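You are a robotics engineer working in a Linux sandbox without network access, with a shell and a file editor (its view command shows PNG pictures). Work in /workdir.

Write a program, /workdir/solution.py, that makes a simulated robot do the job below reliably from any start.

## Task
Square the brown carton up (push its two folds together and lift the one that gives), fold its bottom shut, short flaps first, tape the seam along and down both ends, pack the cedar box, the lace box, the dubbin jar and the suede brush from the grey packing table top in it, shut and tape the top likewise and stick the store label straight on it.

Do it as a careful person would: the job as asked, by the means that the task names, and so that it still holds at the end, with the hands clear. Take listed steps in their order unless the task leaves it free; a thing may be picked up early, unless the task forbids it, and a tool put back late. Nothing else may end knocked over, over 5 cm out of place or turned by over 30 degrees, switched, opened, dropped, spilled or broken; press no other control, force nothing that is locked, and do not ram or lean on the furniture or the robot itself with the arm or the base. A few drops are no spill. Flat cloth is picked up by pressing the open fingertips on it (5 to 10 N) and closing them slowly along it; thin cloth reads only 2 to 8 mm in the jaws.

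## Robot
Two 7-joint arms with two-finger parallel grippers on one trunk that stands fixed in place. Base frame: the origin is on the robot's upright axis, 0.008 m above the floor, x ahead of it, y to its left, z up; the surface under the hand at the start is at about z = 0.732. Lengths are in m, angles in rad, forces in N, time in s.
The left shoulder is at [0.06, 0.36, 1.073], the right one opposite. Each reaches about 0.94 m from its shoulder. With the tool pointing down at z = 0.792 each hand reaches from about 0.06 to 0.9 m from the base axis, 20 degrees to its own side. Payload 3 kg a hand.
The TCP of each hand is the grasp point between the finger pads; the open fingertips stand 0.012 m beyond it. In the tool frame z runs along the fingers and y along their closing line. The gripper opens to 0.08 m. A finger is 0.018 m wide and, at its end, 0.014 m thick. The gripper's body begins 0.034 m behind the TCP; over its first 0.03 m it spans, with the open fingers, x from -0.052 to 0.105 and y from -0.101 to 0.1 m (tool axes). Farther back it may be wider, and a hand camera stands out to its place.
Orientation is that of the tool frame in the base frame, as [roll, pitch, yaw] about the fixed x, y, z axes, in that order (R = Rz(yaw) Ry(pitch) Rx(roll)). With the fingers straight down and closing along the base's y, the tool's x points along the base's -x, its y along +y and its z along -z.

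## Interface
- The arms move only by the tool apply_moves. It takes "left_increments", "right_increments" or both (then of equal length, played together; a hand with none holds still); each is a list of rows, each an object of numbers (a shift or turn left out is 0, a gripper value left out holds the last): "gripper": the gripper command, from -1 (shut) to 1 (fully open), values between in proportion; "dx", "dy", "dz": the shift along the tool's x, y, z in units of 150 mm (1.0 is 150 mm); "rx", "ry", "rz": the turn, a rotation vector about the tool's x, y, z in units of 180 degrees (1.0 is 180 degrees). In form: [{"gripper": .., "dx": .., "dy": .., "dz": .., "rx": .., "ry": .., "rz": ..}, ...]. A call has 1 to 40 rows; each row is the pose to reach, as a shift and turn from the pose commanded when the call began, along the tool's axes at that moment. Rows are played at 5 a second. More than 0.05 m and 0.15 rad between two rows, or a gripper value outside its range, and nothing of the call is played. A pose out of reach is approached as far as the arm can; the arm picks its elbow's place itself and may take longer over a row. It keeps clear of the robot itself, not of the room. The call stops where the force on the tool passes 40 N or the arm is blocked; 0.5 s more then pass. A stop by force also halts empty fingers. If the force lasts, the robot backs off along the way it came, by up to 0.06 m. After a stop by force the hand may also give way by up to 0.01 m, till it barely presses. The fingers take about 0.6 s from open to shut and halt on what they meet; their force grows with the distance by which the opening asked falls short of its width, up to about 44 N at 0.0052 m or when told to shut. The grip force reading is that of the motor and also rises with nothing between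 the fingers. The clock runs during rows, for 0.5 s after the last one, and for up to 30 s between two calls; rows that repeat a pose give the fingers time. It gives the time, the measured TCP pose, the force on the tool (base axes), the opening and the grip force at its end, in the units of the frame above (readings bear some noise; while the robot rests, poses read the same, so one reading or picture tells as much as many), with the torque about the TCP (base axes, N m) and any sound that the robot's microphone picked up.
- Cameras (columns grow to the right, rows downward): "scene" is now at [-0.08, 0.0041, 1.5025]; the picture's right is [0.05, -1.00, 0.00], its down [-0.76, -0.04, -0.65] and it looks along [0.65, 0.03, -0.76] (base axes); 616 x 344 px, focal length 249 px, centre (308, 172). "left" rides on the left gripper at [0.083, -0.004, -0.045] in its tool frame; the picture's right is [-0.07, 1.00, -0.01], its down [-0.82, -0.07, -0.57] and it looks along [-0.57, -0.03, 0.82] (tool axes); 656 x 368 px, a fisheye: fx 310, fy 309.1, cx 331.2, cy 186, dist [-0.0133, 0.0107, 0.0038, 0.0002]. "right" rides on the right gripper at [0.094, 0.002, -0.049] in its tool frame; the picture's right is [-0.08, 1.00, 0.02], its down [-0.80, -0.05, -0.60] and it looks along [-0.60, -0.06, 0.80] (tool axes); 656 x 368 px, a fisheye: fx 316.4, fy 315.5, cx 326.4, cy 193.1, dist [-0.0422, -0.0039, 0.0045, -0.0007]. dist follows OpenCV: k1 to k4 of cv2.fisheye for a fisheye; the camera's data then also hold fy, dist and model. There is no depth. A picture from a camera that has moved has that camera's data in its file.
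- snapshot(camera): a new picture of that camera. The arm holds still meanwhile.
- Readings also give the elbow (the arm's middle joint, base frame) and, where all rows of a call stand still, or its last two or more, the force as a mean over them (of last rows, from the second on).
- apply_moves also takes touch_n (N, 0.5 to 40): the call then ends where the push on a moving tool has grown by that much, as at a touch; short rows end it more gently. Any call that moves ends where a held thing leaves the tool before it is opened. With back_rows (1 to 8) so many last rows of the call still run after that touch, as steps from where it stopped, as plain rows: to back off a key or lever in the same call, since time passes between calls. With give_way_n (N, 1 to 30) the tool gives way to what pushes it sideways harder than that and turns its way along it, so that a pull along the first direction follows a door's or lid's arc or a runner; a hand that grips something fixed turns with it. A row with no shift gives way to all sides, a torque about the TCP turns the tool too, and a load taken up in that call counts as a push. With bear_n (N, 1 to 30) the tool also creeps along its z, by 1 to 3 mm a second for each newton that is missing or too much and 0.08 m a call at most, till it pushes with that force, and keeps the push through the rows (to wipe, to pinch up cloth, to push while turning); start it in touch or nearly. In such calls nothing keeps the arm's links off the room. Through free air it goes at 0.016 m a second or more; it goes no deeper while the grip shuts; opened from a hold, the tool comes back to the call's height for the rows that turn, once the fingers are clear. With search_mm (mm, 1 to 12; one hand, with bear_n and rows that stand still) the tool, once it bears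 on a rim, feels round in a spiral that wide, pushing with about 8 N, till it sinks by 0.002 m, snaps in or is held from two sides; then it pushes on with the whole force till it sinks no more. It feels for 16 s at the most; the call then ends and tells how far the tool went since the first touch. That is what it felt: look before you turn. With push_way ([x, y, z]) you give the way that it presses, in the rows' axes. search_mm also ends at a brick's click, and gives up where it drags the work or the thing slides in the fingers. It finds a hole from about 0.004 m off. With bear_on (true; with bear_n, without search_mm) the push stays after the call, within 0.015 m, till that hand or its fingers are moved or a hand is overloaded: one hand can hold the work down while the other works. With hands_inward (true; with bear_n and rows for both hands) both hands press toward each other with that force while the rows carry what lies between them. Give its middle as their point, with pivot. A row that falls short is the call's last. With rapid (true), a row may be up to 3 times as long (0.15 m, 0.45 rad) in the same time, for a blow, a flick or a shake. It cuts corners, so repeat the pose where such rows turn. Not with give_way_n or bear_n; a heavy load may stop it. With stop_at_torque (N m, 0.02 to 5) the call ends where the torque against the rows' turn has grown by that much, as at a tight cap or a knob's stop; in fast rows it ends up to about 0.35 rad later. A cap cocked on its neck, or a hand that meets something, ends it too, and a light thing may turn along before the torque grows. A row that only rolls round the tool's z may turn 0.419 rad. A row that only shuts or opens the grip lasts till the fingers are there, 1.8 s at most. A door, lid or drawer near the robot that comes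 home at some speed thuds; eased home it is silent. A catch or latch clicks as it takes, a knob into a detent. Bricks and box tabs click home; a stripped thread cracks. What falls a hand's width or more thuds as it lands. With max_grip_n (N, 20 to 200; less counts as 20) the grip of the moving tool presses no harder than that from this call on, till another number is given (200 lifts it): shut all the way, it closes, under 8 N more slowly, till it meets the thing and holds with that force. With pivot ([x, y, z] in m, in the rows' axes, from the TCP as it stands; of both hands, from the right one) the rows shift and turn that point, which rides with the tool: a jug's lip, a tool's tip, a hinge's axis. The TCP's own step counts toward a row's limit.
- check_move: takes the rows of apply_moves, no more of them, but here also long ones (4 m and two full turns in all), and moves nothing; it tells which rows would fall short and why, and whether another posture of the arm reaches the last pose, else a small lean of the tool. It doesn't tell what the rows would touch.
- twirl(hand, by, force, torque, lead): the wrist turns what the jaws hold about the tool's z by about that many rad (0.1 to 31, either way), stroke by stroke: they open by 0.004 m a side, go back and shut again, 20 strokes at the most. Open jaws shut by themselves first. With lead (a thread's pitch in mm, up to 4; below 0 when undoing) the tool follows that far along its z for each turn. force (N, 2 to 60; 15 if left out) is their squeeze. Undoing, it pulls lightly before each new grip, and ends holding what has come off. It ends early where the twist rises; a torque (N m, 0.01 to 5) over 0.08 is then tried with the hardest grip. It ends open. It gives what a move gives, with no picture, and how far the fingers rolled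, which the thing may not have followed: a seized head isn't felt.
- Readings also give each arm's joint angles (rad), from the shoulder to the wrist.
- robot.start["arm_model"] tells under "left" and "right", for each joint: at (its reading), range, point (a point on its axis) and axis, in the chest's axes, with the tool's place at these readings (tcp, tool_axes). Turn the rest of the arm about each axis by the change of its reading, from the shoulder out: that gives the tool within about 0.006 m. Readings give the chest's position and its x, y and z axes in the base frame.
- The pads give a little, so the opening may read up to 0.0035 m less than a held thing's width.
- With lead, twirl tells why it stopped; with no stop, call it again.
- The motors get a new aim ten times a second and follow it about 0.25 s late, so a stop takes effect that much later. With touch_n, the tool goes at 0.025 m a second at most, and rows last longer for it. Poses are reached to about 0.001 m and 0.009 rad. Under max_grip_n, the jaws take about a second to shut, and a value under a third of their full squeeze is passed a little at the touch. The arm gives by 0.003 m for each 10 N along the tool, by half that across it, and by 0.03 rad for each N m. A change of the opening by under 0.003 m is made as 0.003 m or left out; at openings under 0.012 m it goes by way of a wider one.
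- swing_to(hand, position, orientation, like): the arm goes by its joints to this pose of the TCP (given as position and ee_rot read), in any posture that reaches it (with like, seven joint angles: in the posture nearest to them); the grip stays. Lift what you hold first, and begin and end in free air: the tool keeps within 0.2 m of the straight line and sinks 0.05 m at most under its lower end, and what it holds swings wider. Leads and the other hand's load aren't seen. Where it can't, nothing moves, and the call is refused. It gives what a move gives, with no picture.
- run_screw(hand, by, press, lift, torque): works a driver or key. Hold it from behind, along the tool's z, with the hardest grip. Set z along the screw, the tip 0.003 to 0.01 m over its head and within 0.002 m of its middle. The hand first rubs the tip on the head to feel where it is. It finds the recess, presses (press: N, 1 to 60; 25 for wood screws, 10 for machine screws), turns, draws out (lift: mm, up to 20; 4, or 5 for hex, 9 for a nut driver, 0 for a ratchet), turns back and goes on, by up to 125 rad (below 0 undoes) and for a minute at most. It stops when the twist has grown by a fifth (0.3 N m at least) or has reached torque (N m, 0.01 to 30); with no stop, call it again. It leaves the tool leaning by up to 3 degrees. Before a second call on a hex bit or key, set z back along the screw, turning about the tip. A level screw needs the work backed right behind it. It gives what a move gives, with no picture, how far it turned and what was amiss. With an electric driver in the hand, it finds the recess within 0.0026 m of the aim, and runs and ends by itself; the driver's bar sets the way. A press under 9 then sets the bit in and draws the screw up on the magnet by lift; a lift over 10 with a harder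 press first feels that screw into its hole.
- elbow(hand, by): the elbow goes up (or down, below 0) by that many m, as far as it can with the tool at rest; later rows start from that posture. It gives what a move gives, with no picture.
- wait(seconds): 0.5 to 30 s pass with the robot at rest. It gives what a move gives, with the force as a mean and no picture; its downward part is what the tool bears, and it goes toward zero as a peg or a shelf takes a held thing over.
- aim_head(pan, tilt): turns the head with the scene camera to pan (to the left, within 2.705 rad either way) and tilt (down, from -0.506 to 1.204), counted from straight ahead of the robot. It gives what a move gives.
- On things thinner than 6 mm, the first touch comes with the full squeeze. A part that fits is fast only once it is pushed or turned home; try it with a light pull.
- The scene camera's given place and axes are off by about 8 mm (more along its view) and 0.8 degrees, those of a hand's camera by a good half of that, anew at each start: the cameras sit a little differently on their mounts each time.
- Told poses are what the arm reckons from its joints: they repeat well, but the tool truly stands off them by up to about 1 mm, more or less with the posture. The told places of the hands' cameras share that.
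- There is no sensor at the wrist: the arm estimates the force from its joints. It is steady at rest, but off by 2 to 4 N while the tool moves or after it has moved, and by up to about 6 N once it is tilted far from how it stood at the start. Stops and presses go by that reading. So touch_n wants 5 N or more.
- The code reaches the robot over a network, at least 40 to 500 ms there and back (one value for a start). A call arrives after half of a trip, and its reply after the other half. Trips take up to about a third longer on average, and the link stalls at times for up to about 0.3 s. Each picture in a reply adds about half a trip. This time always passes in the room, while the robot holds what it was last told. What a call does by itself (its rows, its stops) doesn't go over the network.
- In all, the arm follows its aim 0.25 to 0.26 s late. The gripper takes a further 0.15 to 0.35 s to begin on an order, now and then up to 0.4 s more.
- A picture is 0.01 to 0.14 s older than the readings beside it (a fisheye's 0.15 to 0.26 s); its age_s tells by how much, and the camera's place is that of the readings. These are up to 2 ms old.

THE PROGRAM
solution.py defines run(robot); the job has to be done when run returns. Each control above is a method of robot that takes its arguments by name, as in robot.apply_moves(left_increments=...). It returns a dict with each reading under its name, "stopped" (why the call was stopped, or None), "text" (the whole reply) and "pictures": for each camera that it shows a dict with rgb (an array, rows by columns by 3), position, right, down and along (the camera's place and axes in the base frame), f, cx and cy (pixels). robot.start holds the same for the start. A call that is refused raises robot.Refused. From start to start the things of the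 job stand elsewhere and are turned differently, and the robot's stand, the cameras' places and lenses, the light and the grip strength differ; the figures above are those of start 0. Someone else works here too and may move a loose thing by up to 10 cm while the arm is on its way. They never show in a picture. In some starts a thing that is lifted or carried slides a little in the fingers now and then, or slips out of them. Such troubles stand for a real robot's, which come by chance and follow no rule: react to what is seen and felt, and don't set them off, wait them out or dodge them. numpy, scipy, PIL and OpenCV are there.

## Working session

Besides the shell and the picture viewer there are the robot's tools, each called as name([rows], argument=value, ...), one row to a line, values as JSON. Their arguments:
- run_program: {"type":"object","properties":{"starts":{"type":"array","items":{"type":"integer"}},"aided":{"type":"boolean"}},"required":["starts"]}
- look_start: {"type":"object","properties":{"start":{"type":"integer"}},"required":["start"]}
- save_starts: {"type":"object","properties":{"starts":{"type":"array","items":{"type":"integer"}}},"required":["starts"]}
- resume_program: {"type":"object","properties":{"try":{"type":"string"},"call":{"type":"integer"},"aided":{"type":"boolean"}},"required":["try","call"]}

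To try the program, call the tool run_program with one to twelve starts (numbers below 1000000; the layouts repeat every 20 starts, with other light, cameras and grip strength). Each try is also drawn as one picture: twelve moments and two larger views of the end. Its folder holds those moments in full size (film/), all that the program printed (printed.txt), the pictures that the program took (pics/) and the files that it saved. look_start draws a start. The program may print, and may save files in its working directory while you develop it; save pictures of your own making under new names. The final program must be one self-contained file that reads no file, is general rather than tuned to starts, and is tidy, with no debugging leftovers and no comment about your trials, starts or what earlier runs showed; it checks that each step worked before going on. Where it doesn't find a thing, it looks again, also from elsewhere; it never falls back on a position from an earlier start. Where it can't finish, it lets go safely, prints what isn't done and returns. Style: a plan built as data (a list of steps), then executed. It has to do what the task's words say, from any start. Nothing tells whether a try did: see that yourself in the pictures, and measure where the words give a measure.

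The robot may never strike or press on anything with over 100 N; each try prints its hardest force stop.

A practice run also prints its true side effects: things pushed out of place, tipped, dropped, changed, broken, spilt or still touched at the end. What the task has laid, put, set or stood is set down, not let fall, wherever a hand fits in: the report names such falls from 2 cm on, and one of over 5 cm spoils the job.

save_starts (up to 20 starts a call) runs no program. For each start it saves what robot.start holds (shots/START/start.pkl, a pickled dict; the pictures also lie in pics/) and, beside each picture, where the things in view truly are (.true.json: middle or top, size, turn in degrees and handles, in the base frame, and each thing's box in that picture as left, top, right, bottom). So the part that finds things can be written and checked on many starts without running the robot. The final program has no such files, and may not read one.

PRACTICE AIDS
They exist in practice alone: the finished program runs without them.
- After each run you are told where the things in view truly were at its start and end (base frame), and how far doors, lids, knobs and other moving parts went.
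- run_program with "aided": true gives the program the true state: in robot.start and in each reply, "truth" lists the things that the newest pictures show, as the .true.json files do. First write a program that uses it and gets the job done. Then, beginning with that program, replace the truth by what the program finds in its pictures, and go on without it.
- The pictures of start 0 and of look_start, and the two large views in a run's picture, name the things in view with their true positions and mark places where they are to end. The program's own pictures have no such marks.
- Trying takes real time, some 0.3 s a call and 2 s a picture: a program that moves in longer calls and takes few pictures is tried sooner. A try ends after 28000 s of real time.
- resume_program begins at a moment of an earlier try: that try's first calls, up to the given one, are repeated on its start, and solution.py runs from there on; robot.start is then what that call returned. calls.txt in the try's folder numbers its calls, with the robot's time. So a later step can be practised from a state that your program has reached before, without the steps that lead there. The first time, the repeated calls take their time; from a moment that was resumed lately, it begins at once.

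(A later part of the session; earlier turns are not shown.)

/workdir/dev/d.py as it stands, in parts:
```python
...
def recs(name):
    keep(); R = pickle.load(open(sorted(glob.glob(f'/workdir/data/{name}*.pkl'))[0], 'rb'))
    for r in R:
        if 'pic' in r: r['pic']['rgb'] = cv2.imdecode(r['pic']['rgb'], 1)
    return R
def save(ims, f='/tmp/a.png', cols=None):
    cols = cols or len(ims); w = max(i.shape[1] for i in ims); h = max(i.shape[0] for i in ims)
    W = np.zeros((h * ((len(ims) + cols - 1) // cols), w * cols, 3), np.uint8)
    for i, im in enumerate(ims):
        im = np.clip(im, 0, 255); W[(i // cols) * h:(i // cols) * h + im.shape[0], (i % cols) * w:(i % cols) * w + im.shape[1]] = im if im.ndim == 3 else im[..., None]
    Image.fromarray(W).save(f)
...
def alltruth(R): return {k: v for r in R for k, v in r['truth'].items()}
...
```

```bash
cd /workdir/dev && cat flip.py e18.py e19.py e28.py e29.py e33.py e35.py e36.py e37.py e38.py e39.py
```

```text
def flip_pose(c, e, th, grip, sq, lift, side, T=13):
    """c: table point under the carton's middle; grip: (along, below the taped face)"""
    s = np.cross(Z, e); Q = rot(s, th); t = np.radians(T * (1 - th / 90)); n = -side * s
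    low = 0.1135 * abs(np.sin(np.radians(th))) + 0.0895 * abs(np.cos(np.radians(th)))
    R = frame(n * np.cos(t) - Z * np.sin(t), x=-(Z * np.cos(t) + n * np.sin(t))); k = 1 if t > 0 else -1
    p = grip[0] * e + (0.0895 - grip[1]) * Z - n * (0.0785 - sq) + k * 0.009 * Z - R @ [-0.009 * k, 0, 0.012]
    return (c + (low + lift) * Z + Q @ p, Q @ R, 0.08)
def run(robot):
    b = Bot(robot); zt = 0.737
    e = rot(Z, 1) @ X; s = np.cross(Z, e); c = np.array([0.6285, -0.004, zt])
    def mv(*aa, **k):
        b.go(left=[flip_pose(c, e, th, g, sq, z, 1) for z, th, sq in aa], right=[flip_pose(c, e, th, g, sq, z, -1) for z, th, sq in aa], **k)
    q = 0.0055; g = (-0.05, 0.025); mv((0.12, 0, -0.04))
    for t0, g in ((0, (-0.05, 0.025)), (90, (-0.05, 0.088))):
        mv((0, t0, -0.015)); mv((0, t0, -0.004), step=0.008); mv((0, t0, q), step=0.003, hold=1); print(*FF(b), ang(b))
        mv(*[(0.015, t, q) for t in range(t0, t0 + 91, 10)], turn=0.1, step=0.02, hold=1); print(*FF(b), ang(b))
        mv((0.005, t0 + 90, q), step=0.005); mv((0, t0 + 90, q), step=0.002, hold=1); print(*FF(b), ang(b), b.last['left_joint angles'], b.last['right_joint angles'])
        mv((0, t0 + 90, -0.015), step=0.005)
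    mv((0.02, 180, -0.04), (0.2, 180, -0.1)); b.go(left=[([0.55, 0.25, 1.1], DOWN)], right=[([0.55, -0.25, 1.1], DOWN)]); d = allt(b, ('scene', 'left', 'right')); print(angles(d))
def run(robot):
    b = Bot(robot); zt = 0.737
    e = rot(Z, -1) @ X; s = np.cross(Z, e); top = np.array([0.627, -0.0025, zt + 0.1025])
    def P(side, a, r=0.062, off=0.016):
        n = side * s; R = lean(-n, 8, n)
        return (arc(top + 0.075 * n, n, a, r, off) + 0.0 * Z, R, 0)
    def mv(aa, **k): b.go(left=[P(1, a, **k) for a in aa], right=[P(-1, a, **k) for a in aa], step=0.012, hold=1)
    mv([0], r=0.16, off=0.018); mv([0], off=0.018); last = 0
    for a in (40, 70, 90, 105):
        mv(list(range(last, a, 15)) + [a]); print(a, *FF(b), ang(b, ('left', 'scene'))); last = int(a * 0.3)
        mv(list(range(a, last, -15)) + [last]); print('   rel', ang(b, ('left', 'scene')))
    mv([last], r=0.16)
    b.go(right=[([0.5, -0.3, 1.1], DOWN)], left=[([0.45, 0.15, 1.0], DOWN, 0.08)])
    p = np.array([0.424, 0.099, 0.781]); R = lean(e, 0, s)
    b.go(left=[(p + 0.2 * Z, R, 0.08), (p + 0.04 * Z, R, 0.08)]); b.go(left=[(p - 0.002 * Z, R, 0.08)], step=0.01); b.go(left=[(p - 0.002 * Z, R, 0)], hold=4)
    q = top + 0.05 * e + 0.045 * Z
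    b.go(left=[(p + 0.26 * Z, R, 0), (q + 0.15 * Z, R, 0), (q, R, 0)], hold=1); print(*FF(b), b.last['left_gripper_width'])
    b.go(left=[(q, R, 0.07)], hold=3); print(b.last['text'][-300:]); b.go(left=[(q + 0.12 * Z, R, 0.07)]); print(allt(b, ('left',)).get('dubbin jar'))
def run(robot):
    b = Bot(robot); zt = 0.737
    def P(bb, a, ts, z, w, te=0.0):
        R = rot(s, -bb) @ rot(e, a) @ lean(e, 0, s); return (c + (0.074 * (R[:, 2] @ e) + te) * e + ts * s + z * Z, R, w)
    for nm, bb, a, pre, te, ts, z, off in (('suede brush', -33, 25, 17, 0, 0.017, 0.053, 0.02), ('cedar box', 0, 20, 12, 0.004, 0.013, 0.05, 0.015), ('lace box', -33, 15, 15, 0, 0.008, 0.072, 0.008), ('dubbin jar', 0, 8, 8, 0.003, 0.002, 0.083, 0)):
        c, e, d = where(b, zt); s = np.cross(Z, e); it = d[nm]; L, W, H = it['size']; x = rot(Z, it['yaw']) @ X
        if x @ [-0.7, 0.7, 0] < 0: x = -x
        if 'jar' in nm: x = s
        p = np.array(it['centre']) + off * x + (H / 2 - 0.004) * Z; x = rot(Z, 27) @ x if 'lace' in nm else x; R = lean(x, pre, x)
        b.go(left=[(p + 0.22 * Z, R, 0.075), (p + 0.04 * Z, R, 0.075)]); b.go(left=[(p, R, 0.075)], step=0.01); b.go(left=[(p, R, 0)], hold=5, max_grip_n=20); print(nm, b.last['left_gripper_width'])
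        b.go(left=[(p + 0.22 * Z, R, 0), P(0, a, ts, 0.24, 0), P(0, a, ts, 0.16, 0)]); b.go(left=[P(0, a, ts, z + 0.015, 0)], step=0.012)
        b.go(left=[P(bb * k, a, ts, z + 0.015 * (1 - k * k), 0, te * k) for k in (0.25, 0.5, 0.75, 1)], step=0.005, turn=0.06, hold=1); it = allt(b, ('left',))[nm]; print('  at', *FF(b), np.array(it['centre']) - c, it['foot_top_z'][0] - zt)
        b.go(left=[P(bb, a, ts, z, W + w, te) for w in (0.004, 0.008, 0.014)], hold=1)
        b.go(left=[P(bb * k, a, ts, z + dz, W + 0.014, te * k) for k, dz in ((1, 0.025), (0.66, 0.03), (0.33, 0.03), (0, 0.03))], step=0.01, turn=0.08)
        b.go(left=[P(0, a, ts, 0.2, 0.075)], step=0.02); c2, e2, d = where(b, zt); print('  end', np.array(d[nm]['centre']) - c2, d[nm]['yaw'], d[nm]['tilt'], c2 - c, e2)
    print(angles(d))
def run(robot):
    b = Bot(robot); zt = 0.737
    def P(bb, a, ts, z, w, te=0.0):
        R = rot(s, -bb) @ rot(e, a) @ lean(e, 0, s); return (c + (0.074 * (R[:, 2] @ e) + te) * e + ts * s + z * Z, R, w)
    for nm, bb, a, pre, te, ts, z, off in (('lace box', -33, 15, 15, 0, 0.008, 0.072, 0.008), ('dubbin jar', 0, 8, 8, 0.003, 0.002, 0.083, 0)):
        c, e, d = where(b, zt); s = np.cross(Z, e); it = d[nm]; L, W, H = it['size']; print(c, e, it)
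        if 'jar' in nm:
            x = s; p = np.array(it['centre']) + off * x + (H / 2 - 0.008) * Z; R = lean(x, pre, x)
            b.go(left=[(p + 0.22 * Z, R, 0.075), (p + 0.04 * Z, R, 0.075)]); b.go(left=[(p, R, 0.075)], step=0.01); b.go(left=[(p, R, 0)], hold=5, max_grip_n=20); print(nm, b.last['left_gripper_width'])
        p, R = b.cmd['left']
        b.go(left=[(p + 0.22 * Z, R, 0), P(0, a, ts, 0.24, 0), P(0, a, ts, 0.16, 0)]); b.go(left=[P(0, a, ts, z + 0.015, 0)], step=0.012)
        b.go(left=[P(bb * k, a, ts, z + 0.015 * (1 - k * k), 0, te * k) for k in (0.25, 0.5, 0.75, 1)], step=0.005, turn=0.06, hold=1); it = allt(b, ('left',))[nm]; print('  at', *FF(b), np.array(it['centre']) - c, it['foot_top_z'][0] - zt, it['tilt'])
        b.go(left=[P(bb, a, ts, z, W + w, te) for w in (0.004, 0.008, 0.014)], hold=1)
        b.go(left=[P(bb * k, a, ts, z + dz, W + 0.014, te * k) for k, dz in ((1, 0.025), (0.66, 0.03), (0.33, 0.03), (0, 0.03))], step=0.01, turn=0.08)
        b.go(left=[P(0, a, ts, 0.2, 0.075)], step=0.02); c2, e2, d = where(b, zt); print('  end', np.array(d[nm]['centre']) - c2, d[nm]['yaw'], d[nm]['tilt'], c2 - c, e2)
    print(angles(d))
    for nm in ('suede brush', 'cedar box', 'lace box', 'dubbin jar'):
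        if nm in d: print(nm, np.array(d[nm]['centre']) - c2, d[nm]['yaw'], d[nm]['tilt'], np.array(d[nm]['foot_top_z']) - zt)
def run(robot):
    b = Bot(robot); zt = 0.737
    c, e, d = where(b, zt); s = np.cross(Z, e); top = c + 0.1025 * Z
    def fl(cams=('scene',)):
        d = allt(b, cams); return ' '.join(f"{k.split()[2][0]}={v['now']:.0f}" for k, v in sorted(d.items()) if 'top flap' in k) + f" {d.get('brown carton', {}).get('centre')} {d.get('brown carton', {}).get('yaw')} F {FF(b)[0]} {FF(b)[1]}"
    def S(side, a, off=-0.0035, up=0.0):
        n = -side * e; t = 10 if side > 0 else 40; R = lean(n, t, side * s)
        nrm = np.cos(np.radians(a)) * n - np.sin(np.radians(a)) * Z
        r = np.interp(a, [0, 30, 80], [0.068 - 0.014 * np.sin(np.radians(t)), 0.066 - 0.014 * np.sin(np.radians(t + 30)), 0.043])
        return (arc(top - 0.11 * n - 0.0035 * Z, n, a, r, 0.0035 + 0.014 * abs(nrm @ R[:, 1]) + off) - 0.011 * R[:, 2] + up * Z, R, 0)
    def ms(*aa, **k): b.go(left=[S(1, a, **k) for a in aa], right=[S(-1, a, **k) for a in aa], step=0.01, hold=1); print(aa[-1], fl())
    b.go(left=[S(1, 0, 0.02, 0.025)], max_grip_n=200); b.go(right=[S(-1, 0, 0.03, 0.06)])
    ms(0, off=0.015); ms(0, 10, 20); ms(30, 45); ms(60, 75, 90); ms(105, 119); ms(90, 65, 45)
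    b.go(left=[S(1, 45, up=0.06)], right=[S(-1, 45, up=0.06)]); b.go(right=[(top - 0.2 * s + 0.14 * Z, lean(s, 0, -s))])
    c, e, d = where(b, zt); s = np.cross(Z, e); top = c + 0.1025 * Z; Rh = lean(e, 0, s)
    hold = lambda z: (top + 0.04 * s + z * Z, Rh, 0.08)
    def L1(a, up=0.0, de=0.047):
        t = np.interp(a, [-20, 20, 57, 90], [0, 33, 33, 8]); R = lean(s, t, -s)
        edge = arc(top - 0.075 * s + de * e, s, a, np.interp(a, [-25, -10], [0.076, 0.067]), 0.0035 + 0.018 * np.sin(np.radians(max(0, a + t - 90))))
        return (edge - R @ [-0.009, 0, np.interp(a, [-25, -10], [0.0, 0.012])] + up * Z, R, 0.08)
    def L2(a, up=0.0, de=-0.088):
        R = lean(e, 12, -e)
        edge = arc(top + 0.075 * s + de * e, -s, a, np.interp(a, [-5, 10, 30, 70], [0.076, 0.066, 0.066, 0.055]), 0.0035)
        return (edge - R @ [0.009, 0.02, np.interp(a, [-5, 10], [0.001, 0.012])] + up * Z, R, 0.04)
    b.go(left=[hold(0.1), hold(0.06)], right=[L1(-80, 0.14), L1(-80, 0.03)]); b.go(left=[hold(0.002)], step=0.01, hold=1); print('hold', fl(('left', 'scene')))
    for aa in ((-60, -45, -30, -15, 0), (15, 30, 48)):
        b.go(right=[L1(a) for a in aa], step=0.01, hold=1); print(aa[-1], fl())
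    b.go(left=[hold(0.13)], step=0.02)
    b.go(right=[L1(a) for a in (57, 68, 79, 90)], step=0.008, hold=1); print(fl())
    b.go(right=[L1(90, -0.0045)], step=0.002, hold=1); print(fl())
    b.go(left=[L2(-80, 0.12), L2(-80, 0.025)])
    for aa in ((-60, -45, -30, -15, 0), (15, 30, 45), (60, 75, 90)):
        b.go(left=[L2(a) for a in aa], step=0.01, hold=1); print(aa[-1], fl())
    b.go(left=[L2(90, -0.005)], step=0.002, hold=1); print(fl())
    b.go(right=[L1(90, 0.03), ([0.58, -0.33, 1.0], DOWN, 0.06)]); print(fl(('scene', 'left')))
    d = allt(b, ('scene', 'right')); g = d['red tape gun']; G = rot(Z, g['yaw']); R = G @ DOWN; p = np.array(g['centre']) + G @ [-0.048, -0.017, 0.004]
    b.go(right=[(p + 0.1 * Z, R, 0.06), (p + 0.03 * Z, R, 0.06)]); b.go(right=[(p, R, 0.06)], step=0.006); b.go(right=[(p, R, 0)], hold=4)
    b.go(right=[(p + 0.2 * Z, R, 0)]); print(b.last['right_gripper_width'])
    b.go(right=[(*gunpose(top + 0.15 * e - 0.2 * s + 0.03 * Z, e, 88)[2:], 0), (*gunpose(top + 0.15 * e + 0.0 * Z, e, 88)[2:], 0)], hold=2); print(fl(('scene', 'left')))
def run(robot):
    b = Bot(robot); zt = 0.737
    e = rot(Z, -3) @ X; s = np.cross(Z, e); top = np.array([0.5645, -0.029, zt + 0.1025])
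    def fl(cams=('scene',)):
        d = allt(b, cams); return ' '.join(f"{k.split()[2][0]}={v['now']:.0f}" for k, v in sorted(d.items()) if 'top flap' in k) + f" {d.get('brown carton', {}).get('centre')} {d.get('brown carton', {}).get('yaw')} F {FF(b)[0]} {FF(b)[1]}"
    def L1(a, up=0.0, de=0.047):
        t = np.interp(a, [-20, 20, 57, 90], [0, 33, 33, 13]); R = lean(s, t, -s)
        edge = arc(top - 0.075 * s + de * e, s, a, np.interp(a, [-25, -10], [0.076, 0.065]), 0.0035 + 0.018 * np.sin(np.radians(max(0, a + t - 90))))
        return (edge - R @ [-0.009, 0, np.interp(a, [-25, -10], [0.0, 0.011])] + up * Z, R, 0.08)
    def L2(a, up=0.0, de=-0.085, t=30):
        R = lean(e, t, -e)
        edge = arc(top + 0.075 * s + de * e, -s, a, np.interp(a, [-5, 10, 30, 70], [0.076, 0.066, 0.066, 0.055]), 0.0035)
        return (edge - R @ [0.009, 0.02, np.interp(a, [-5, 10], [-0.002, 0.011])] + up * Z, R, 0.04)
    def bear(h, n, w):
        p, R = b.cmd[h]; b.go(**{h: [(p, R, w)]}, hold=5, bear_n=n, bear_on=True, push_way=list(map(float, R.T @ -Z))); print('bear', b.pose(h)[0] - p, b.last['text'][:160].replace('\n', '|'))
        b.cmd[h] = (b.pose(h)[0] - 0.0003 * n * Z, R)
    b.go(right=[L1(a) for a in (57, 68, 79, 90)] + [L1(90, -0.003)], step=0.008, hold=1); print(fl())
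    bear('right', 14, 0.08); print(fl())
    b.go(left=[L2(-80, 0.12), L2(-80, 0.025)])
    for aa in ((-60, -45, -30, -15, 0), (15, 30, 45), (60, 75, 90)):
        b.go(left=[L2(a) for a in aa], step=0.01, hold=1); print(aa[-1], fl())
    b.go(left=[L2(90, -0.005)], step=0.002, hold=1); print(fl())
    b.go(right=[L1(90, 0.03), ([0.58, -0.33, 1.0], DOWN, 0.06)]); print(fl(('scene', 'left')), b.pose('right')[0] - b.cmd['right'][0]); b.cmd['right'] = b.pose('right')
    b.go(left=[L2(90, -0.005, t=t) for t in (24, 18, 12)], turn=0.05, hold=1); print(fl()); bear('left', 14, 0.04)
    d = allt(b, ('scene', 'right')); g = d['red tape gun']; G = rot(Z, g['yaw']); R = G @ DOWN; p = np.array(g['centre']) + G @ [-0.048, -0.017, 0.004]
    b.go(right=[(p + 0.1 * Z, R, 0.06), (p + 0.03 * Z, R, 0.06)]); b.go(right=[(p, R, 0.06)], step=0.006); b.go(right=[(p, R, 0)], hold=4)
    b.go(right=[(p + 0.2 * Z, R, 0)]); print(b.last['right_gripper_width'])
    b.go(right=[(*gunpose(top + 0.15 * e - 0.2 * s + 0.03 * Z, e, 88)[2:], 0), (*gunpose(top + 0.15 * e + 0.0 * Z, e, 88)[2:], 0)], hold=2); print(fl(('scene', 'left')))
    c, e, d = where(b, zt); s = np.cross(Z, e); top = c + 0.106 * Z; r = 0.0125; W = 0.1135; print(c, e)
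    def G(x, z, p=88): return (*gunpose(top + x * e + z * Z, e, p)[2:], 0)
    def roller():
        p, R = b.pose('right'); return p + R @ DOWN.T @ np.array([0.189, -0.033, -0.004]) - top
    b.go(right=[G(W + r + 0.02, -0.055)], step=0.015); b.go(right=[G(W + r + 0.003, -0.055)], step=0.006, hold=1); print('pre', *FF(b), b.last['right_moment'], roller())
    b.go(right=[G(W + r - 0.009, -0.055)], step=0.003, hold=2); print('press', *FF(b), b.last['right_moment'], roller(), fl())
    b.go(right=[G(W + r - 0.009, -0.004)], step=0.008, hold=1); print('up', *FF(b), roller())
    b.go(right=[G(W - 0.007 + (r - 0.002) * np.cos(a), -0.002 + r * np.sin(a)) for a in np.radians([22, 45, 67, 90])], step=0.005, hold=1); print('corner', *FF(b), roller())
    b.go(right=[G(0.02, r - 0.002)], step=0.01, hold=1); print('top', *FF(b), roller(), fl())
    p, R = b.cmd['left']; b.go(left=[(p + 0.03 * Z, R)], step=0.01); b.go(left=[(p + [-0.03, 0.2, 0.06], R)]); b.cmd['left'] = b.pose('left'); print(fl())
    b.go(right=[G(-0.02, r - 0.003, 70), G(-0.06, r - 0.005, 52), G(-W + 0.004, r - 0.007, 40)], step=0.012, hold=1); print('near', *FF(b), roller(), fl())
    Rs = lean(-s, 10, s); q = top + 0.05 * e + 0.0 * s - Rs @ [0.009, 0, 0.011]
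    b.go(left=[(q + 0.2 * s + 0.06 * Z, Rs, 0.06), (q + 0.03 * Z, Rs, 0.06)]); b.go(left=[(q, Rs, 0.06)], step=0.005); bear('left', 14, 0.06); print(fl())
    b.go(right=[G(-W + 0.006 - r * np.sin(a), -0.007 + r * np.cos(a), 40) for a in np.radians([22, 45, 67, 90])], step=0.005, hold=1); print('corner', *FF(b), roller())
    b.go(right=[G(-W - r + 0.006, -0.058, 35)], step=0.008, hold=1); print('down', *FF(b), roller(), fl())
    b.go(right=[G(-W - r - 0.02, -0.05, 35), G(-W - r - 0.03, 0.05, 45)], step=0.015)
    b.go(left=[(q + 0.05 * Z, Rs, 0.08), (q + 0.15 * Z + 0.05 * s, Rs, 0.08)]); b.cmd['left'] = b.pose('left')
    p, R, g = G(-W - r - 0.03, 0.05, 45); b.go(right=[(p - 0.25 * s, R, g)]); print(fl(('left', 'scene')))
    for eye, at in (([0.74, 0.1, 0.98], [0.65, -0.03, 0.82]), ([0.36, 0.05, 0.97], [0.48, -0.03, 0.82])):
        q, Q = lookpose('left', np.array(eye), at, down=Z)
        try: b.swing('left', q, Q); d = allt(b, ('left',))
        except Exception as x: print(x)
def run(robot):
    b = Bot(robot); zt = 0.737
    e = rot(Z, -3) @ X; s = np.cross(Z, e); top = np.array([0.565, -0.028, zt + 0.106]); r = 0.0125; W = 0.1135
    def fl(cams=('scene',)):
        d = allt(b, cams); return f" {d.get('brown carton', {}).get('centre')} {d.get('brown carton', {}).get('yaw')} F {FF(b)[0]} {FF(b)[1]} {b.last['right_gripper_width']}"
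    def G(x, z, p=88): return (*gunpose(top + x * e + z * Z, e, p)[2:], 0)
    def roller():
        p, R = b.pose('right'); return p + R @ DOWN.T @ np.array([0.189, -0.033, -0.004]) - top
    b.cmd['right'] = G(-W + 0.004, r - 0.007, 40)[:2]
    b.go(right=[G(-W - 0.008, r - 0.007, 40), G(-W - r - 0.005, -0.002, 38), G(-W - r - 0.005, -0.005, 35)], step=0.005, hold=1); print('out', *FF(b), roller())
    b.go(right=[G(-W - r + 0.006, -0.005, 35)], step=0.003, hold=1); print('in', *FF(b), roller(), fl())
    b.go(right=[G(-W - r + 0.006, -0.05, 35)], step=0.008, hold=1); print('down', *FF(b), roller(), fl())
    b.go(right=[G(-W - r - 0.02, -0.05, 35), G(-W - r - 0.02, 0.05, 45)], step=0.015)
    q, Rs = b.cmd['left']
    b.go(left=[(q + 0.05 * Z, Rs, 0.08), (q + 0.15 * Z + 0.15 * s, Rs, 0.08)]); b.cmd['left'] = b.pose('left')
    Gr = rot(Z, -44); R = Gr @ DOWN; p = np.array([0.55, -0.37, 0.766]) + Gr @ [-0.048, -0.017, 0.004]
    b.go(right=[G(0.05, 0.06, 60), (p + 0.2 * Z, R, 0), (p + 0.02 * Z, R, 0)]); b.go(right=[(p, R, 0)], step=0.002, hold=2); print(*FF(b)); b.go(right=[(p, R, 0.06)], hold=3); b.go(right=[(p + 0.2 * Z, R, 0.08)])
    q, Q = lookpose('left', np.array([0.36, 0.05, 0.97]), [0.48, -0.03, 0.82], down=Z); b.swing('left', q, Q); b.note(robot.wait(seconds=0.5)); d = allt(b, ('left', 'scene'))
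    b.swing('left', [0.5, 0.3, 1.05], DOWN); print(d['red tape gun']); l = d['store label']; print(l)
    lx = rot(Z, l['yaw']) @ X; c = np.array(l['centre'])
    for k in (np.cross(Z, lx), -lx):
        k = k if k @ [-1, -1, 0] > 0 else -k
        b.go(right=[(c + 0.1 * Z, lean(k, 0, k), 0.08)], hold=1); d = allt(b, ('right',))
    print([k for k in d])
def run(robot):
    b = Bot(robot); zt = 0.737
    o = rot(Z, 152) @ X; c = np.array([0.383, -0.528, 0.812]); w = np.cross(Z, o)
    def lab():
        d = allt(b, ('right',)).get('store label'); return (np.array([o, w, Z]) @ (d['centre'] - c)).round(3), d['yaw'], d['tilt'], d['size'], d['foot_top_z'], FF(b)[1], b.last['right_gripper_width']
    R = lean(-w, 57, o); y = R[:, 1] * np.sign(R[2, 1])
    def P(x, z, g): return (c + 0.0355 * o + x * w + z * Z + y * g / 2, R, g)     # pad centre of the lower finger
    b.go(right=[(c + 0.15 * Z + 0.1 * X, b.cmd['right'][1], 0.03)])
    b.swing('right', *P(0.08, 0.06, 0.02)[:2]); print(b.last['right_joint angles'])
    b.go(right=[P(0.06, 0.003, 0.02)], step=0.01); b.go(right=[P(0.045, -0.003, 0.02), P(0.03, -0.003, 0.02)], step=0.004, hold=2); print(lab(), b.last['right_joint angles'])
    for z, g in ((0.003, 0.02), (0.008, 0.02), (0.016, 0.02), (0.028, 0.014), (0.033, 0)):
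        b.go(right=[P(0.03 - 0.06 + np.sqrt(0.06 ** 2 - z * z), z, g)], step=0.003, hold=3); print(z, g, lab())
    b.go(right=[P(0.02, 0.07, 0)], step=0.006, hold=1); print(lab())
    b.go(right=[P(0.02, 0.13, 0)], step=0.01, hold=1); print(lab())
def run(robot):
    b = Bot(robot); zt = 0.737
    e = rot(Z, -3) @ X; s = np.cross(Z, e); top = np.array([0.5665, -0.028, zt + 0.106])
    def lab(cams=('right', 'left')):
        d = allt(b, cams).get('store label'); return (np.array([e, s, Z]) @ (d['centre'] - top)).round(3), d['yaw'], d['tilt'], np.array(d['foot_top_z']) - top[2], *FF(b), [l for l in T.split('\n') if 'heard' in l]
    R = rot(s, 6) @ frame(s, y=Z)
    def P(z, g, out=0.0): return (top - 0.0355 * e - (0.066 + out) * s + (z + g / 2) * Z, R, g)
    p, R0 = b.cmd['right']
    b.go(right=[(p + [0.15, 0.1, 0.03], R0, 0), P(0.1, 0, 0.1), P(0.05, 0)], hold=1); T = b.last['text']; print(lab(), b.last['right_joint angles'])
    b.go(right=[P(0.018, 0)], step=0.004, hold=1); T = b.last['text']; print(lab())
    Rl = lean(-s, 15, s)
    def L(x, z, y=-0.036, g=0): return (top + x * e + y * s + z * Z - Rl @ [0.009, 0, 0.011], Rl, g)
    b.go(left=[L(0.03, 0.1, 0.1), L(0.03, 0.02)]); b.go(left=[L(0.03, -0.003)], step=0.004, hold=2); T = b.last['text']; print('press', lab())
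    b.go(right=[P(0.018, 0.014)], hold=3); T = b.last['text']; print('open', lab())
    b.go(right=[P(0.018, 0.014, 0.03)], step=0.004, hold=1); T = b.last['text']; print('out', lab())
    b.go(right=[P(0.05, 0.08, 0.12)])
    b.go(left=[L(0.03, 0.03)], step=0.01); T = b.last['text']; print('lift', lab())
    for x in (0.0, -0.03):
        b.go(left=[L(x, 0.015), L(x, -0.003), L(x, -0.003), L(x, -0.003), L(x, 0.015)], step=0.005); T = b.last['text']; print(x, lab())
    b.go(left=[L(0, 0.12, 0, 0.08)], hold=1); print(lab())
def run(robot):
    a = Arms(robot); rim = Place([0.5645, -0.029, 0.737 + 0.1025], -3)
    def LF(side, angle, up=0.0, e=0.047, end=13):
        inward = -side * rim.s; tilt = np.interp(angle, [-20, 20, 57, 90], [0, 33, 33, end]); R = leaning(inward, tilt, -inward)
        point = on_flap(rim(e, side * SHORT / 2, up), inward, angle, np.interp(angle, [-25, -10, 50, 90], [FLAP, 0.066, 0.066, 0.055]), BOARD + 0.018 * sin(max(0, angle + tilt - 90)))
        return fingertip(point + R[:, 2] * np.interp(angle, [-25, -10], [TIP, 0]), R, JAW_LIMIT, edge=-1)
    print(fl(a))
    a.move('right', *[LF(-1, t) for t in (57, 68, 79, 90)], LF(-1, 90, -0.003), step=0.008, hold=1); print(fl(a))
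    a.bear('right', 14); print(fl(a))
    a.move('left', LF(1, -80, 0.12, 0), LF(1, -80, 0.03, 0))
    try:
        for aa in ((-60, -45, -30, -15, 0), (15, 30, 45), (60, 75, 90)):
            a.move('left', *[LF(1, t, 0, 0, 33) for t in aa], step=0.01, hold=1); print(aa[-1], fl(a))
        a.move('left', LF(1, 90, -0.004, 0, 33), hold=5); print(fl(a))
    except Blocked as x: print(x, a.readings['text'][:300])
    a.both(*[(LF(1, t, 0, 0, 33), LF(-1, t)) for t in (75, 60, 45)], step=0.01, hold=2); print('45', fl(a, ('scene', 'left')))
    a.both(*[(LF(1, t, 0, 0, 33), LF(-1, t)) for t in (30, 15, 0)], step=0.01, hold=2); print('0', fl(a, ('scene', 'left')))
    a.both((LF(1, 0, 0.08, 0).moved(0.08 * rim.s), LF(-1, 0, 0.08).moved(-0.08 * rim.s)))
    a.call('wait', seconds=10); print(fl(a, ('scene', 'left')))
```

View /workdir/start0/pics/000_scene.png

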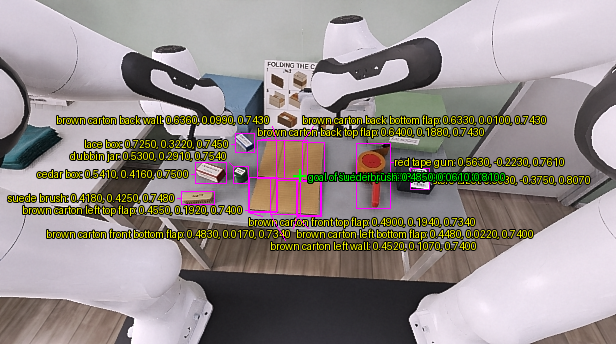

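```bash
cd /workdir/dev && cat lay.py col.py vk.py k7.py; python3 -c "
exec(open('d.py').read())
R=recs('066_start27'); T=alltruth(R)
for k,v in T.items():
    if 'flap' not in k: print(k, {a:b for a,b in v.items() if a not in ('name','box')})
print([(r['tag'],r['cam']) for r in R])
save([r['pic']['rgb'] for r in R],'/tmp/a.png',2)
"
```

```text
import json, glob, numpy as np
def things(s):
    T = {}
    for c in ('right', 'left', 'scene'):
        d = json.load(open(f'/workdir/shots/{s}/pics/000_{c}.true.json'))
        for x in (d if isinstance(d, list) else d.get('things', d)): T[x['name']] = x
    return T
def carton(T):
    if 'brown carton' in T:
        c = T['brown carton']; a = np.radians(c['yaw']); u = np.array([np.cos(a), np.sin(a)]); return np.array(c['centre'][:2]) - 0.11 * u, u
    l, k = np.array(T['brown carton left wall']['centre'][:2]), np.array(T['brown carton back wall']['centre'][:2]); u = (k - l) / np.linalg.norm(k - l)
    return l - 0.075 * u, u
def outline(x, n=12):
    a = np.radians(x['yaw']); e = np.array([[np.cos(a), np.sin(a)], [-np.sin(a), np.cos(a)]]); g = np.linspace(-.5, .5, n)
    return np.array([np.array(x['centre'][:2]) + (i * x['size'][0]) * e[0] + (j * x['size'][1]) * e[1] for i in g for j in g])
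if __name__ == '__main__':
    for s in range(20):
        T = things(s); A, u = carton(T); v = np.array([-u[1], u[0]]); out = []
        for k in ('red tape gun', 'cedar box', 'lace box', 'dubbin jar', 'suede brush'):
            if k not in T: out.append(k[:4] + '?'); continue
            P = outline(T[k]) - A; a, b = P @ u, P @ v; m = abs(b) < 0.11
            if m.any():
                if a[m].mean() > 0.18: out.append(f'{k[:4]} B+{a[m].min()-0.37:.2f}')
                else: out.append(f'{k[:4]} A-{-a[m].max():.2f}')
        print(s, (A + 0.185 * u).round(2), round(np.degrees(np.arctan2(u[1], u[0]))), out)
"""offline clearance checks: hands / arms / gun as point clouds"""
import numpy as np
from scipy.spatial import cKDTree
from lib0 import *
def boxpts(lo, hi, d=0.006):
    g = [np.linspace(a, b, max(2, int(np.ceil((b - a) / d)) + 1)) for a, b in zip(lo, hi)]
    P = np.stack(np.meshgrid(*g, indexing='ij'), -1); m = np.ones(P.shape[:3], bool); m[1:-1, 1:-1, 1:-1] = False
    return P[m]
def cyl(c, r, z0, z1, d=0.008):
    a = np.linspace(0, 2 * np.pi, int(2 * np.pi * r / d) + 3); out = [np.c_[c[0] + r * np.cos(a), c[1] + r * np.sin(a), 0 * a + z] for z in np.linspace(z0, z1, int(abs(z1 - z0) / d) + 2)]
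    for q in np.arange(d, r, d): out += [np.c_[c[0] + q * np.cos(a), c[1] + q * np.sin(a), 0 * a + z] for z in (z0, z1)]
    return np.vstack(out)
_H = {}
def hand(h, w):
    k = (h, round(w, 3))
    if k not in _H:
        m = 0.001; cx = 92 if h == 'left' else 103; a = w / 2 / m; B = lambda lo, hi: boxpts(np.array(lo) * m, np.array(hi) * m)
        tip = B([-9, a, -12], [9, a + 14, 11]); base = np.vstack([B([-10, a, -22], [10, a + 20, -12]), B([-10.5, a, -36], [10.5, a + 26, -22])])
        F = np.array([1, -1, 1]); t = np.linspace(0, 1, 8)[:, None]
        _H[k] = dict(tip=np.vstack([tip, tip * F]), finger=np.vstack([base, base * F]),
            palm=np.vstack([B([-21, -102, -60], [21, 102, -35]), B([-30, -102, -105], [30, 102, -60])]), box=B([-52, -15, -90], [-28, 15, -45]),
            cam=np.vstack([B([cx - 14, -17, -84], [cx + 16, 15, -52])] + [B([x - 6, -8, z - 7], [x + 6, 8, z + 7]) for x, z in (np.array([30, -100]) * (1 - t) + t * [cx - 12, -80])]),
            wrist=cyl((0, 0), 0.046, -0.105, -0.26))
    return _H[k]
def gun():
    m = 0.001; B = lambda lo, hi: boxpts(np.array(lo) * m, np.array(hi) * m)
    return dict(roll=cyl((0.035, 0.0075), 0.055, -0.029, 0.029), roller=cyl((0.141, -0.05), 0.0125, -0.029, 0.029, 0.004), handle=B([-153, -28, -15], [-20, -6, 15]), nose=B([60, -50, -29], [135, -22, 29]))
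def place(parts, p, R, pre=''): return {pre + k: P @ R.T + p for k, P in parts.items()}
def sdbox(P, c, R, half):
    q = np.abs((P - c) @ R) - half
def panels(top, e, short=(0, 0), long=(0, 0)):
    """top: centre of the plane of the long flaps' hinges; short = (+e, -e) flap angles, long = (+s, -s)"""
    s = np.cross(Z, e); out = {}; Rc = np.column_stack([e, s, Z])
    for nm, n, D, W, a, dz in (('S+', e, 0.11, 0.142, short[0], -0.0035), ('S-', -e, 0.11, 0.142, short[1], -0.0035), ('L+', s, 0.075, 0.22, long[0], 0), ('L-', -s, 0.075, 0.22, long[1], 0)):
        t = np.cross(Z, n); d = Z * np.cos(np.radians(a)) - n * np.sin(np.radians(a)); o = np.cross(t, d); H = top + D * n + dz * Z
        out[nm] = (H + 0.038 * d + 0.00175 * o, np.column_stack([o, t, d]), np.array([0.00175, W / 2, 0.038]))
        out['w' + nm] = (top + (D + 0.00175) * n - 0.0505 * Z, np.column_stack([n, t, Z]), np.array([0.00175, W / 2 + 0.004, 0.0505 + dz]))
    return out
def clear(parts, boxes, skip=()):
    r = [(float(sdbox(P, *b).min()), k, n) for k, P in parts.items() if k not in skip for n, b in boxes.items()]
    return min(r)
def apart(A, B):
    return min((float(cKDTree(Q).query(P)[0].min()), a, b) for a, P in A.items() for b, Q in B.items())
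def armpts(arm, q):
    p, R, P, A = arm.fk(q); out = []
    def foot(i, j):
        M = np.array([A[i], -A[j]]).T; t = np.linalg.lstsq(M, P[j] - P[i], rcond=None)[0]; return P[i] + t[0] * A[i]
    sh, el, wr, w7 = foot(0, 1), foot(3, 2), foot(4, 5), foot(6, 5)
    for a, b in ((sh - 0.33 * Z, sh), (sh, el), (el, wr), (wr, w7)): out += [a + (b - a) * t for t in np.linspace(0, 1, 12)]
    return np.array(out)     # radius ~0.065
"""batched IK following"""
import glob, pickle
exec(''.join(open(f).read() for f in sorted(glob.glob('/workdir/src/[0-3]*.py'))))
np.set_printoptions(precision=3, suppress=True, linewidth=200)
S0 = pickle.load(open('/workdir/shots/0/start.pkl', 'rb'))
class VArm:
    def __init__(s, h):
        m = S0['arm_model'][h]; s.h = h; s.q0 = np.array(m['at']); s.lim = np.array(m['range']); c = np.array(S0['chest position'])
        s.pt = np.array(m['point']) + c; s.ax = unit(m['axis']); s.tcp = np.array(m['tcp']) + c; s.R0 = np.array(m['tool_axes']).T
        s.K = np.array([[[0, -a[2], a[1]], [a[2], 0, -a[0]], [-a[1], a[0], 0]] for a in s.ax])
    def fk(s, q):
        n = len(q); R = np.tile(np.eye(3), (n, 1, 1)); t = np.zeros((n, 3)); P = []; A = []
        for i in range(7):
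            p = R @ s.pt[i] + t; P.append(p); A.append(R @ s.ax[i]); d = (q[:, i] - s.q0[i])[:, None, None]
            R = R @ (np.eye(3) + np.sin(d) * s.K[i] + (1 - np.cos(d)) * (s.K[i] @ s.K[i])); t = p - R @ s.pt[i]
        return R @ s.tcp + t, R @ s.R0, np.stack(P, 1), np.stack(A, 1)
    def ik(s, p, R, q, it=6):
        mid = s.lim.mean(1); half = (s.lim[:, 1] - s.lim[:, 0]) / 2
        for k in range(it + 1):
            pp, RR, P, A = s.fk(q); D = R @ RR.transpose(0, 2, 1)
            e = np.c_[p - pp, 0.1 * np.c_[D[:, 2, 1] - D[:, 1, 2], D[:, 0, 2] - D[:, 2, 0], D[:, 1, 0] - D[:, 0, 1]]]
            if k == it: break
            J = np.concatenate([np.cross(A, pp[:, None] - P), 0.2 * A], 2).transpose(0, 2, 1)
            Ji = J.transpose(0, 2, 1) @ np.linalg.inv(J @ J.transpose(0, 2, 1) + 1e-4 * np.eye(6))
            x = (q - mid) / half; g = -0.2 * x ** 9 * (k < it - 2); g[:, 2] -= 0.02 * q[:, 2] * (k < it - 2)
            dq = (Ji @ e[..., None] + (np.eye(7) - Ji @ J) @ g[..., None])[..., 0]
            q = np.clip(q + dq * np.minimum(1, 0.3 / (np.abs(dq).max(1, keepdims=True) + 1e-9)), s.lim[:, 0], s.lim[:, 1])
        return q, np.linalg.norm(e, axis=1), P
    def follow(s, paths):
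        """paths: [candidate][waypoint] Pose. -> per waypoint: joint margins (n,7), err, wrist distance, q"""
        V = np.array([[np.r_[w.p, tip_and_twist(s.h, w.R)] for w in path] for path in paths]); n = len(V)
        q = np.tile(s.q0, (n, 1)); last = np.tile(np.r_[s.tcp, tip_and_twist(s.h, s.R0)], (n, 1)); out = []
        for j in range(V.shape[1]):
            d = V[:, j] - last; k = int(max(np.linalg.norm(d[:, :3], axis=1).max() / 0.05, np.linalg.norm(d[:, 3:], axis=1).max() / 0.2)) + 1; E = np.zeros(n); M = np.full((n, 7), 9.); W = np.zeros(n)
            for i in range(1, k + 1):
                v = last + d * i / k
                R = (Rotation.from_rotvec(np.c_[v[:, 3:5], 0 * v[:, 0]]) * Rotation.from_rotvec(v[:, 5:6] * Z)).as_matrix() @ upright(0)
                q, e, P = s.ik(v[:, :3], R, q); E = np.maximum(E, e); M = np.minimum(M, np.minimum(q - s.lim[:, 0], s.lim[:, 1] - q)); W = np.maximum(W, np.linalg.norm(P[:, 5] - P[:, 0], axis=1))
            last = V[:, j]; out.append((M, E, W, q))
        return [np.stack(x, 1) for x in zip(*out)]
ARM = {h: VArm(h) for h in HANDS}
from vk import *
import sys
zt=0.74
def stages(c):
    S={}; rest={h:Pose(np.array([0.48,0.1+0.27*SIDE[h],1.06]),upright(180-90*SIDE[h])) for h in HANDS}
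    for nm,H in (('b',RIM_ON_FLAPS),('t',RIM_UPRIGHT)):
        rim=c.shifted(z=H); face=rim.shifted(z=BOARD)
        S['L'+nm+'hold']=('left',[holding_short_flaps(rim,0.1),holding_short_flaps(rim,0),holding_short_flaps(rim,0.13)]+[on_long_flap(rim,'left',a,u) for a,u in((-80,.12),(-80,0),(0,0),(90,0))]+[holding_long_flaps(face,0.1,0),holding_long_flaps(face,0,0),holding_long_flaps(face,0.06,0).moved(0.2*c.s+0.03*c.e),pressing(face,0.05,0,0)])
        S['R'+nm+'L1']=('right',[on_long_flap(rim,'right',a,u) for a,u in((-80,.12),(-80,0),(0,0),(45,0),(90,0))])
        S['R'+nm+'tape']=('right',[Pose(np.array([0.52,c.origin[1]-0.33,0.97]),upright(170)),taping(face,0.15,0.05,88).moved(-0.15*c.s),taping(face,0.146,-0.055,88),taping(face,0.12,0.012,88),taping(face,0.02,0.012,88),taping(face,-0.11,0.012,40),taping(face,-0.146,-0.05,35)])
    for i,h in enumerate(HANDS):
        S[h[0].upper()+'flip']=(h,[clamping(c,*a)[i] for a in ((0,.025,-.04,.12),(0,.025,-.015,0),(45,.025,0,.015),(90,.025,-.015,0),(90,.088,-.015,0),(135,.088,0,.015),(180,.088,-.015,0),(180,.088,-.04,.1))])
        S[h[0].upper()+'spr']=(h,[spreading(rim,0,0.16)[i],spreading(rim,0)[i],spreading(rim,105)[i]])
    S['Lshort']=('left',[on_short_flap(rim,1,10,c.s,a,o,u) for a,o,u in((0,.02,.06),(0,.02,0),(119,0,0))])
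    S['Rshort']=('right',[on_short_flap(rim,-1,40,-c.s,a,o,u) for a,o,u in((0,.02,.06),(0,.02,0),(119,0,0))])
    S['Lpack']=('left',[reaching_in(c,0,25,0,0.017,0.24),reaching_in(c,0,25,0,0.017,0.06),reaching_in(c,-33,25,0,0.017,0.053),reaching_in(c,-33,15,0,0.008,0.097)])
    S['Rlab']=('right',[laying_label(face,0.1,0,0.1),laying_label(face,0.018,0),laying_label(face,0.02,0,0.04)])
    return {k:(h,[rest[h]]+p) for k,(h,p) in S.items()}
xs=(0.42,0.45,0.48,0.51,0.54,0.57,0.6,0.63); ys=(0.32,0.25,0.18,0.11,0.04,-0.03); ps=(-8,0,8,16)
C=[(x,y,p) for p in ps for x in xs for y in ys]
SS=[stages(Place([x,y,zt],p)) for x,y,p in C]; res={}
for k in SS[0]:
    M,E,W,Q=ARM[SS[0][k][0]].follow([S[k][1] for S in SS]); res[k]=(M[:,1:],E[:,1:],W[:,1:],Q[:,1:])
pickle.dump((C,res),open('/tmp/k7.pkl','wb'))
for p in ps:
    print('psi',p,'   y=',ys)
    for x in xs[::-1]:
        row=[]
        for y in ys:
            i=C.index((x,y,p)); bad=[]
            for k,(M,E,W,Q) in res.items():
                m=M[i].min(0)
                if E[i].max()>0.003 or W[i].max()>0.712: bad.append(k+('!W' if W[i].max()>0.712 else f'!{m.argmin()+1}'))
                elif m.min()<0.08: bad.append(k+f'~{m.argmin()+1}')
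            row.append(','.join(bad)[:26].ljust(26) if bad else '.'.ljust(26))
        print(x,'|'.join(row))
cedar box {'centre': [0.618, 0.253, 0.754], 'size': [0.1, 0.05, 0.036], 'yaw': -11.0, 'tilt': 0, 'foot_top_z': [0.736, 0.772]}
brown carton inside {'top': [0.577, 0.088, 0.815], 'size': [0.208, 0.138], 'yaw': -108.0}
lace box {'centre': [0.812, 0.264, 0.749], 'size': [0.095, 0.04, 0.026], 'yaw': 60.0, 'tilt': 0, 'foot_top_z': [0.736, 0.762]}
dubbin jar {'centre': [0.523, 0.325, 0.758], 'size': [0.052, 0.052, 0.044], 'yaw': -73.0, 'tilt': 0, 'foot_top_z': [0.736, 0.781]}
suede brush {'centre': [0.61, 0.429, 0.752], 'size': [0.11, 0.036, 0.032], 'yaw': 66.0, 'tilt': 0, 'foot_top_z': [0.736, 0.768]}
store label {'centre': [0.693, -0.465, 0.811], 'size': [0.06, 0.09, 0.0], 'yaw': -92.0, 'tilt': 0, 'foot_top_z': [0.81, 0.812]}
brown carton {'centre': [0.619, 0.074, 0.738], 'size': [0.22, 0.101, 0.004], 'yaw': -108.0, 'tilt': 0, 'foot_top_z': [0.736, 0.74]}
brown carton right wall {'centre': [0.561, -0.102, 0.741], 'moves': 'turns', 'axis': [-0.95, 0.31, 0.0], 'pivot': [0.585, -0.031, 0.74], 'now': 2.0, 'shut_open': [90.0, 0.0]}
brown carton back wall {'centre': [0.572, -0.069, 0.747], 'moves': 'turns', 'axis': [-0.95, 0.31, 0.0], 'pivot': [0.538, -0.173, 0.745], 'now': 178.0, 'shut_open': [90.0, 0.0]}
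brown carton left wall {'centre': [0.63, 0.107, 0.744], 'moves': 'turns', 'axis': [-0.95, 0.31, 0.0], 'pivot': [0.607, 0.036, 0.745], 'now': 2.0, 'shut_open': [90.0, 0.0]}
red tape gun {'centre': [0.63, -0.315, 0.765], 'size': [0.307, 0.125, 0.058], 'yaw': 35.0, 'tilt': 0, 'foot_top_z': [0.736, 0.794], 'handles': [[0.563, -0.384, 0.765]]}
[('park', 'left'), ('park', 'right'), ('park', 'scene'), ('side', 'left'), ('side', 'right'), ('front', 'left'), ('front', 'right')]
```

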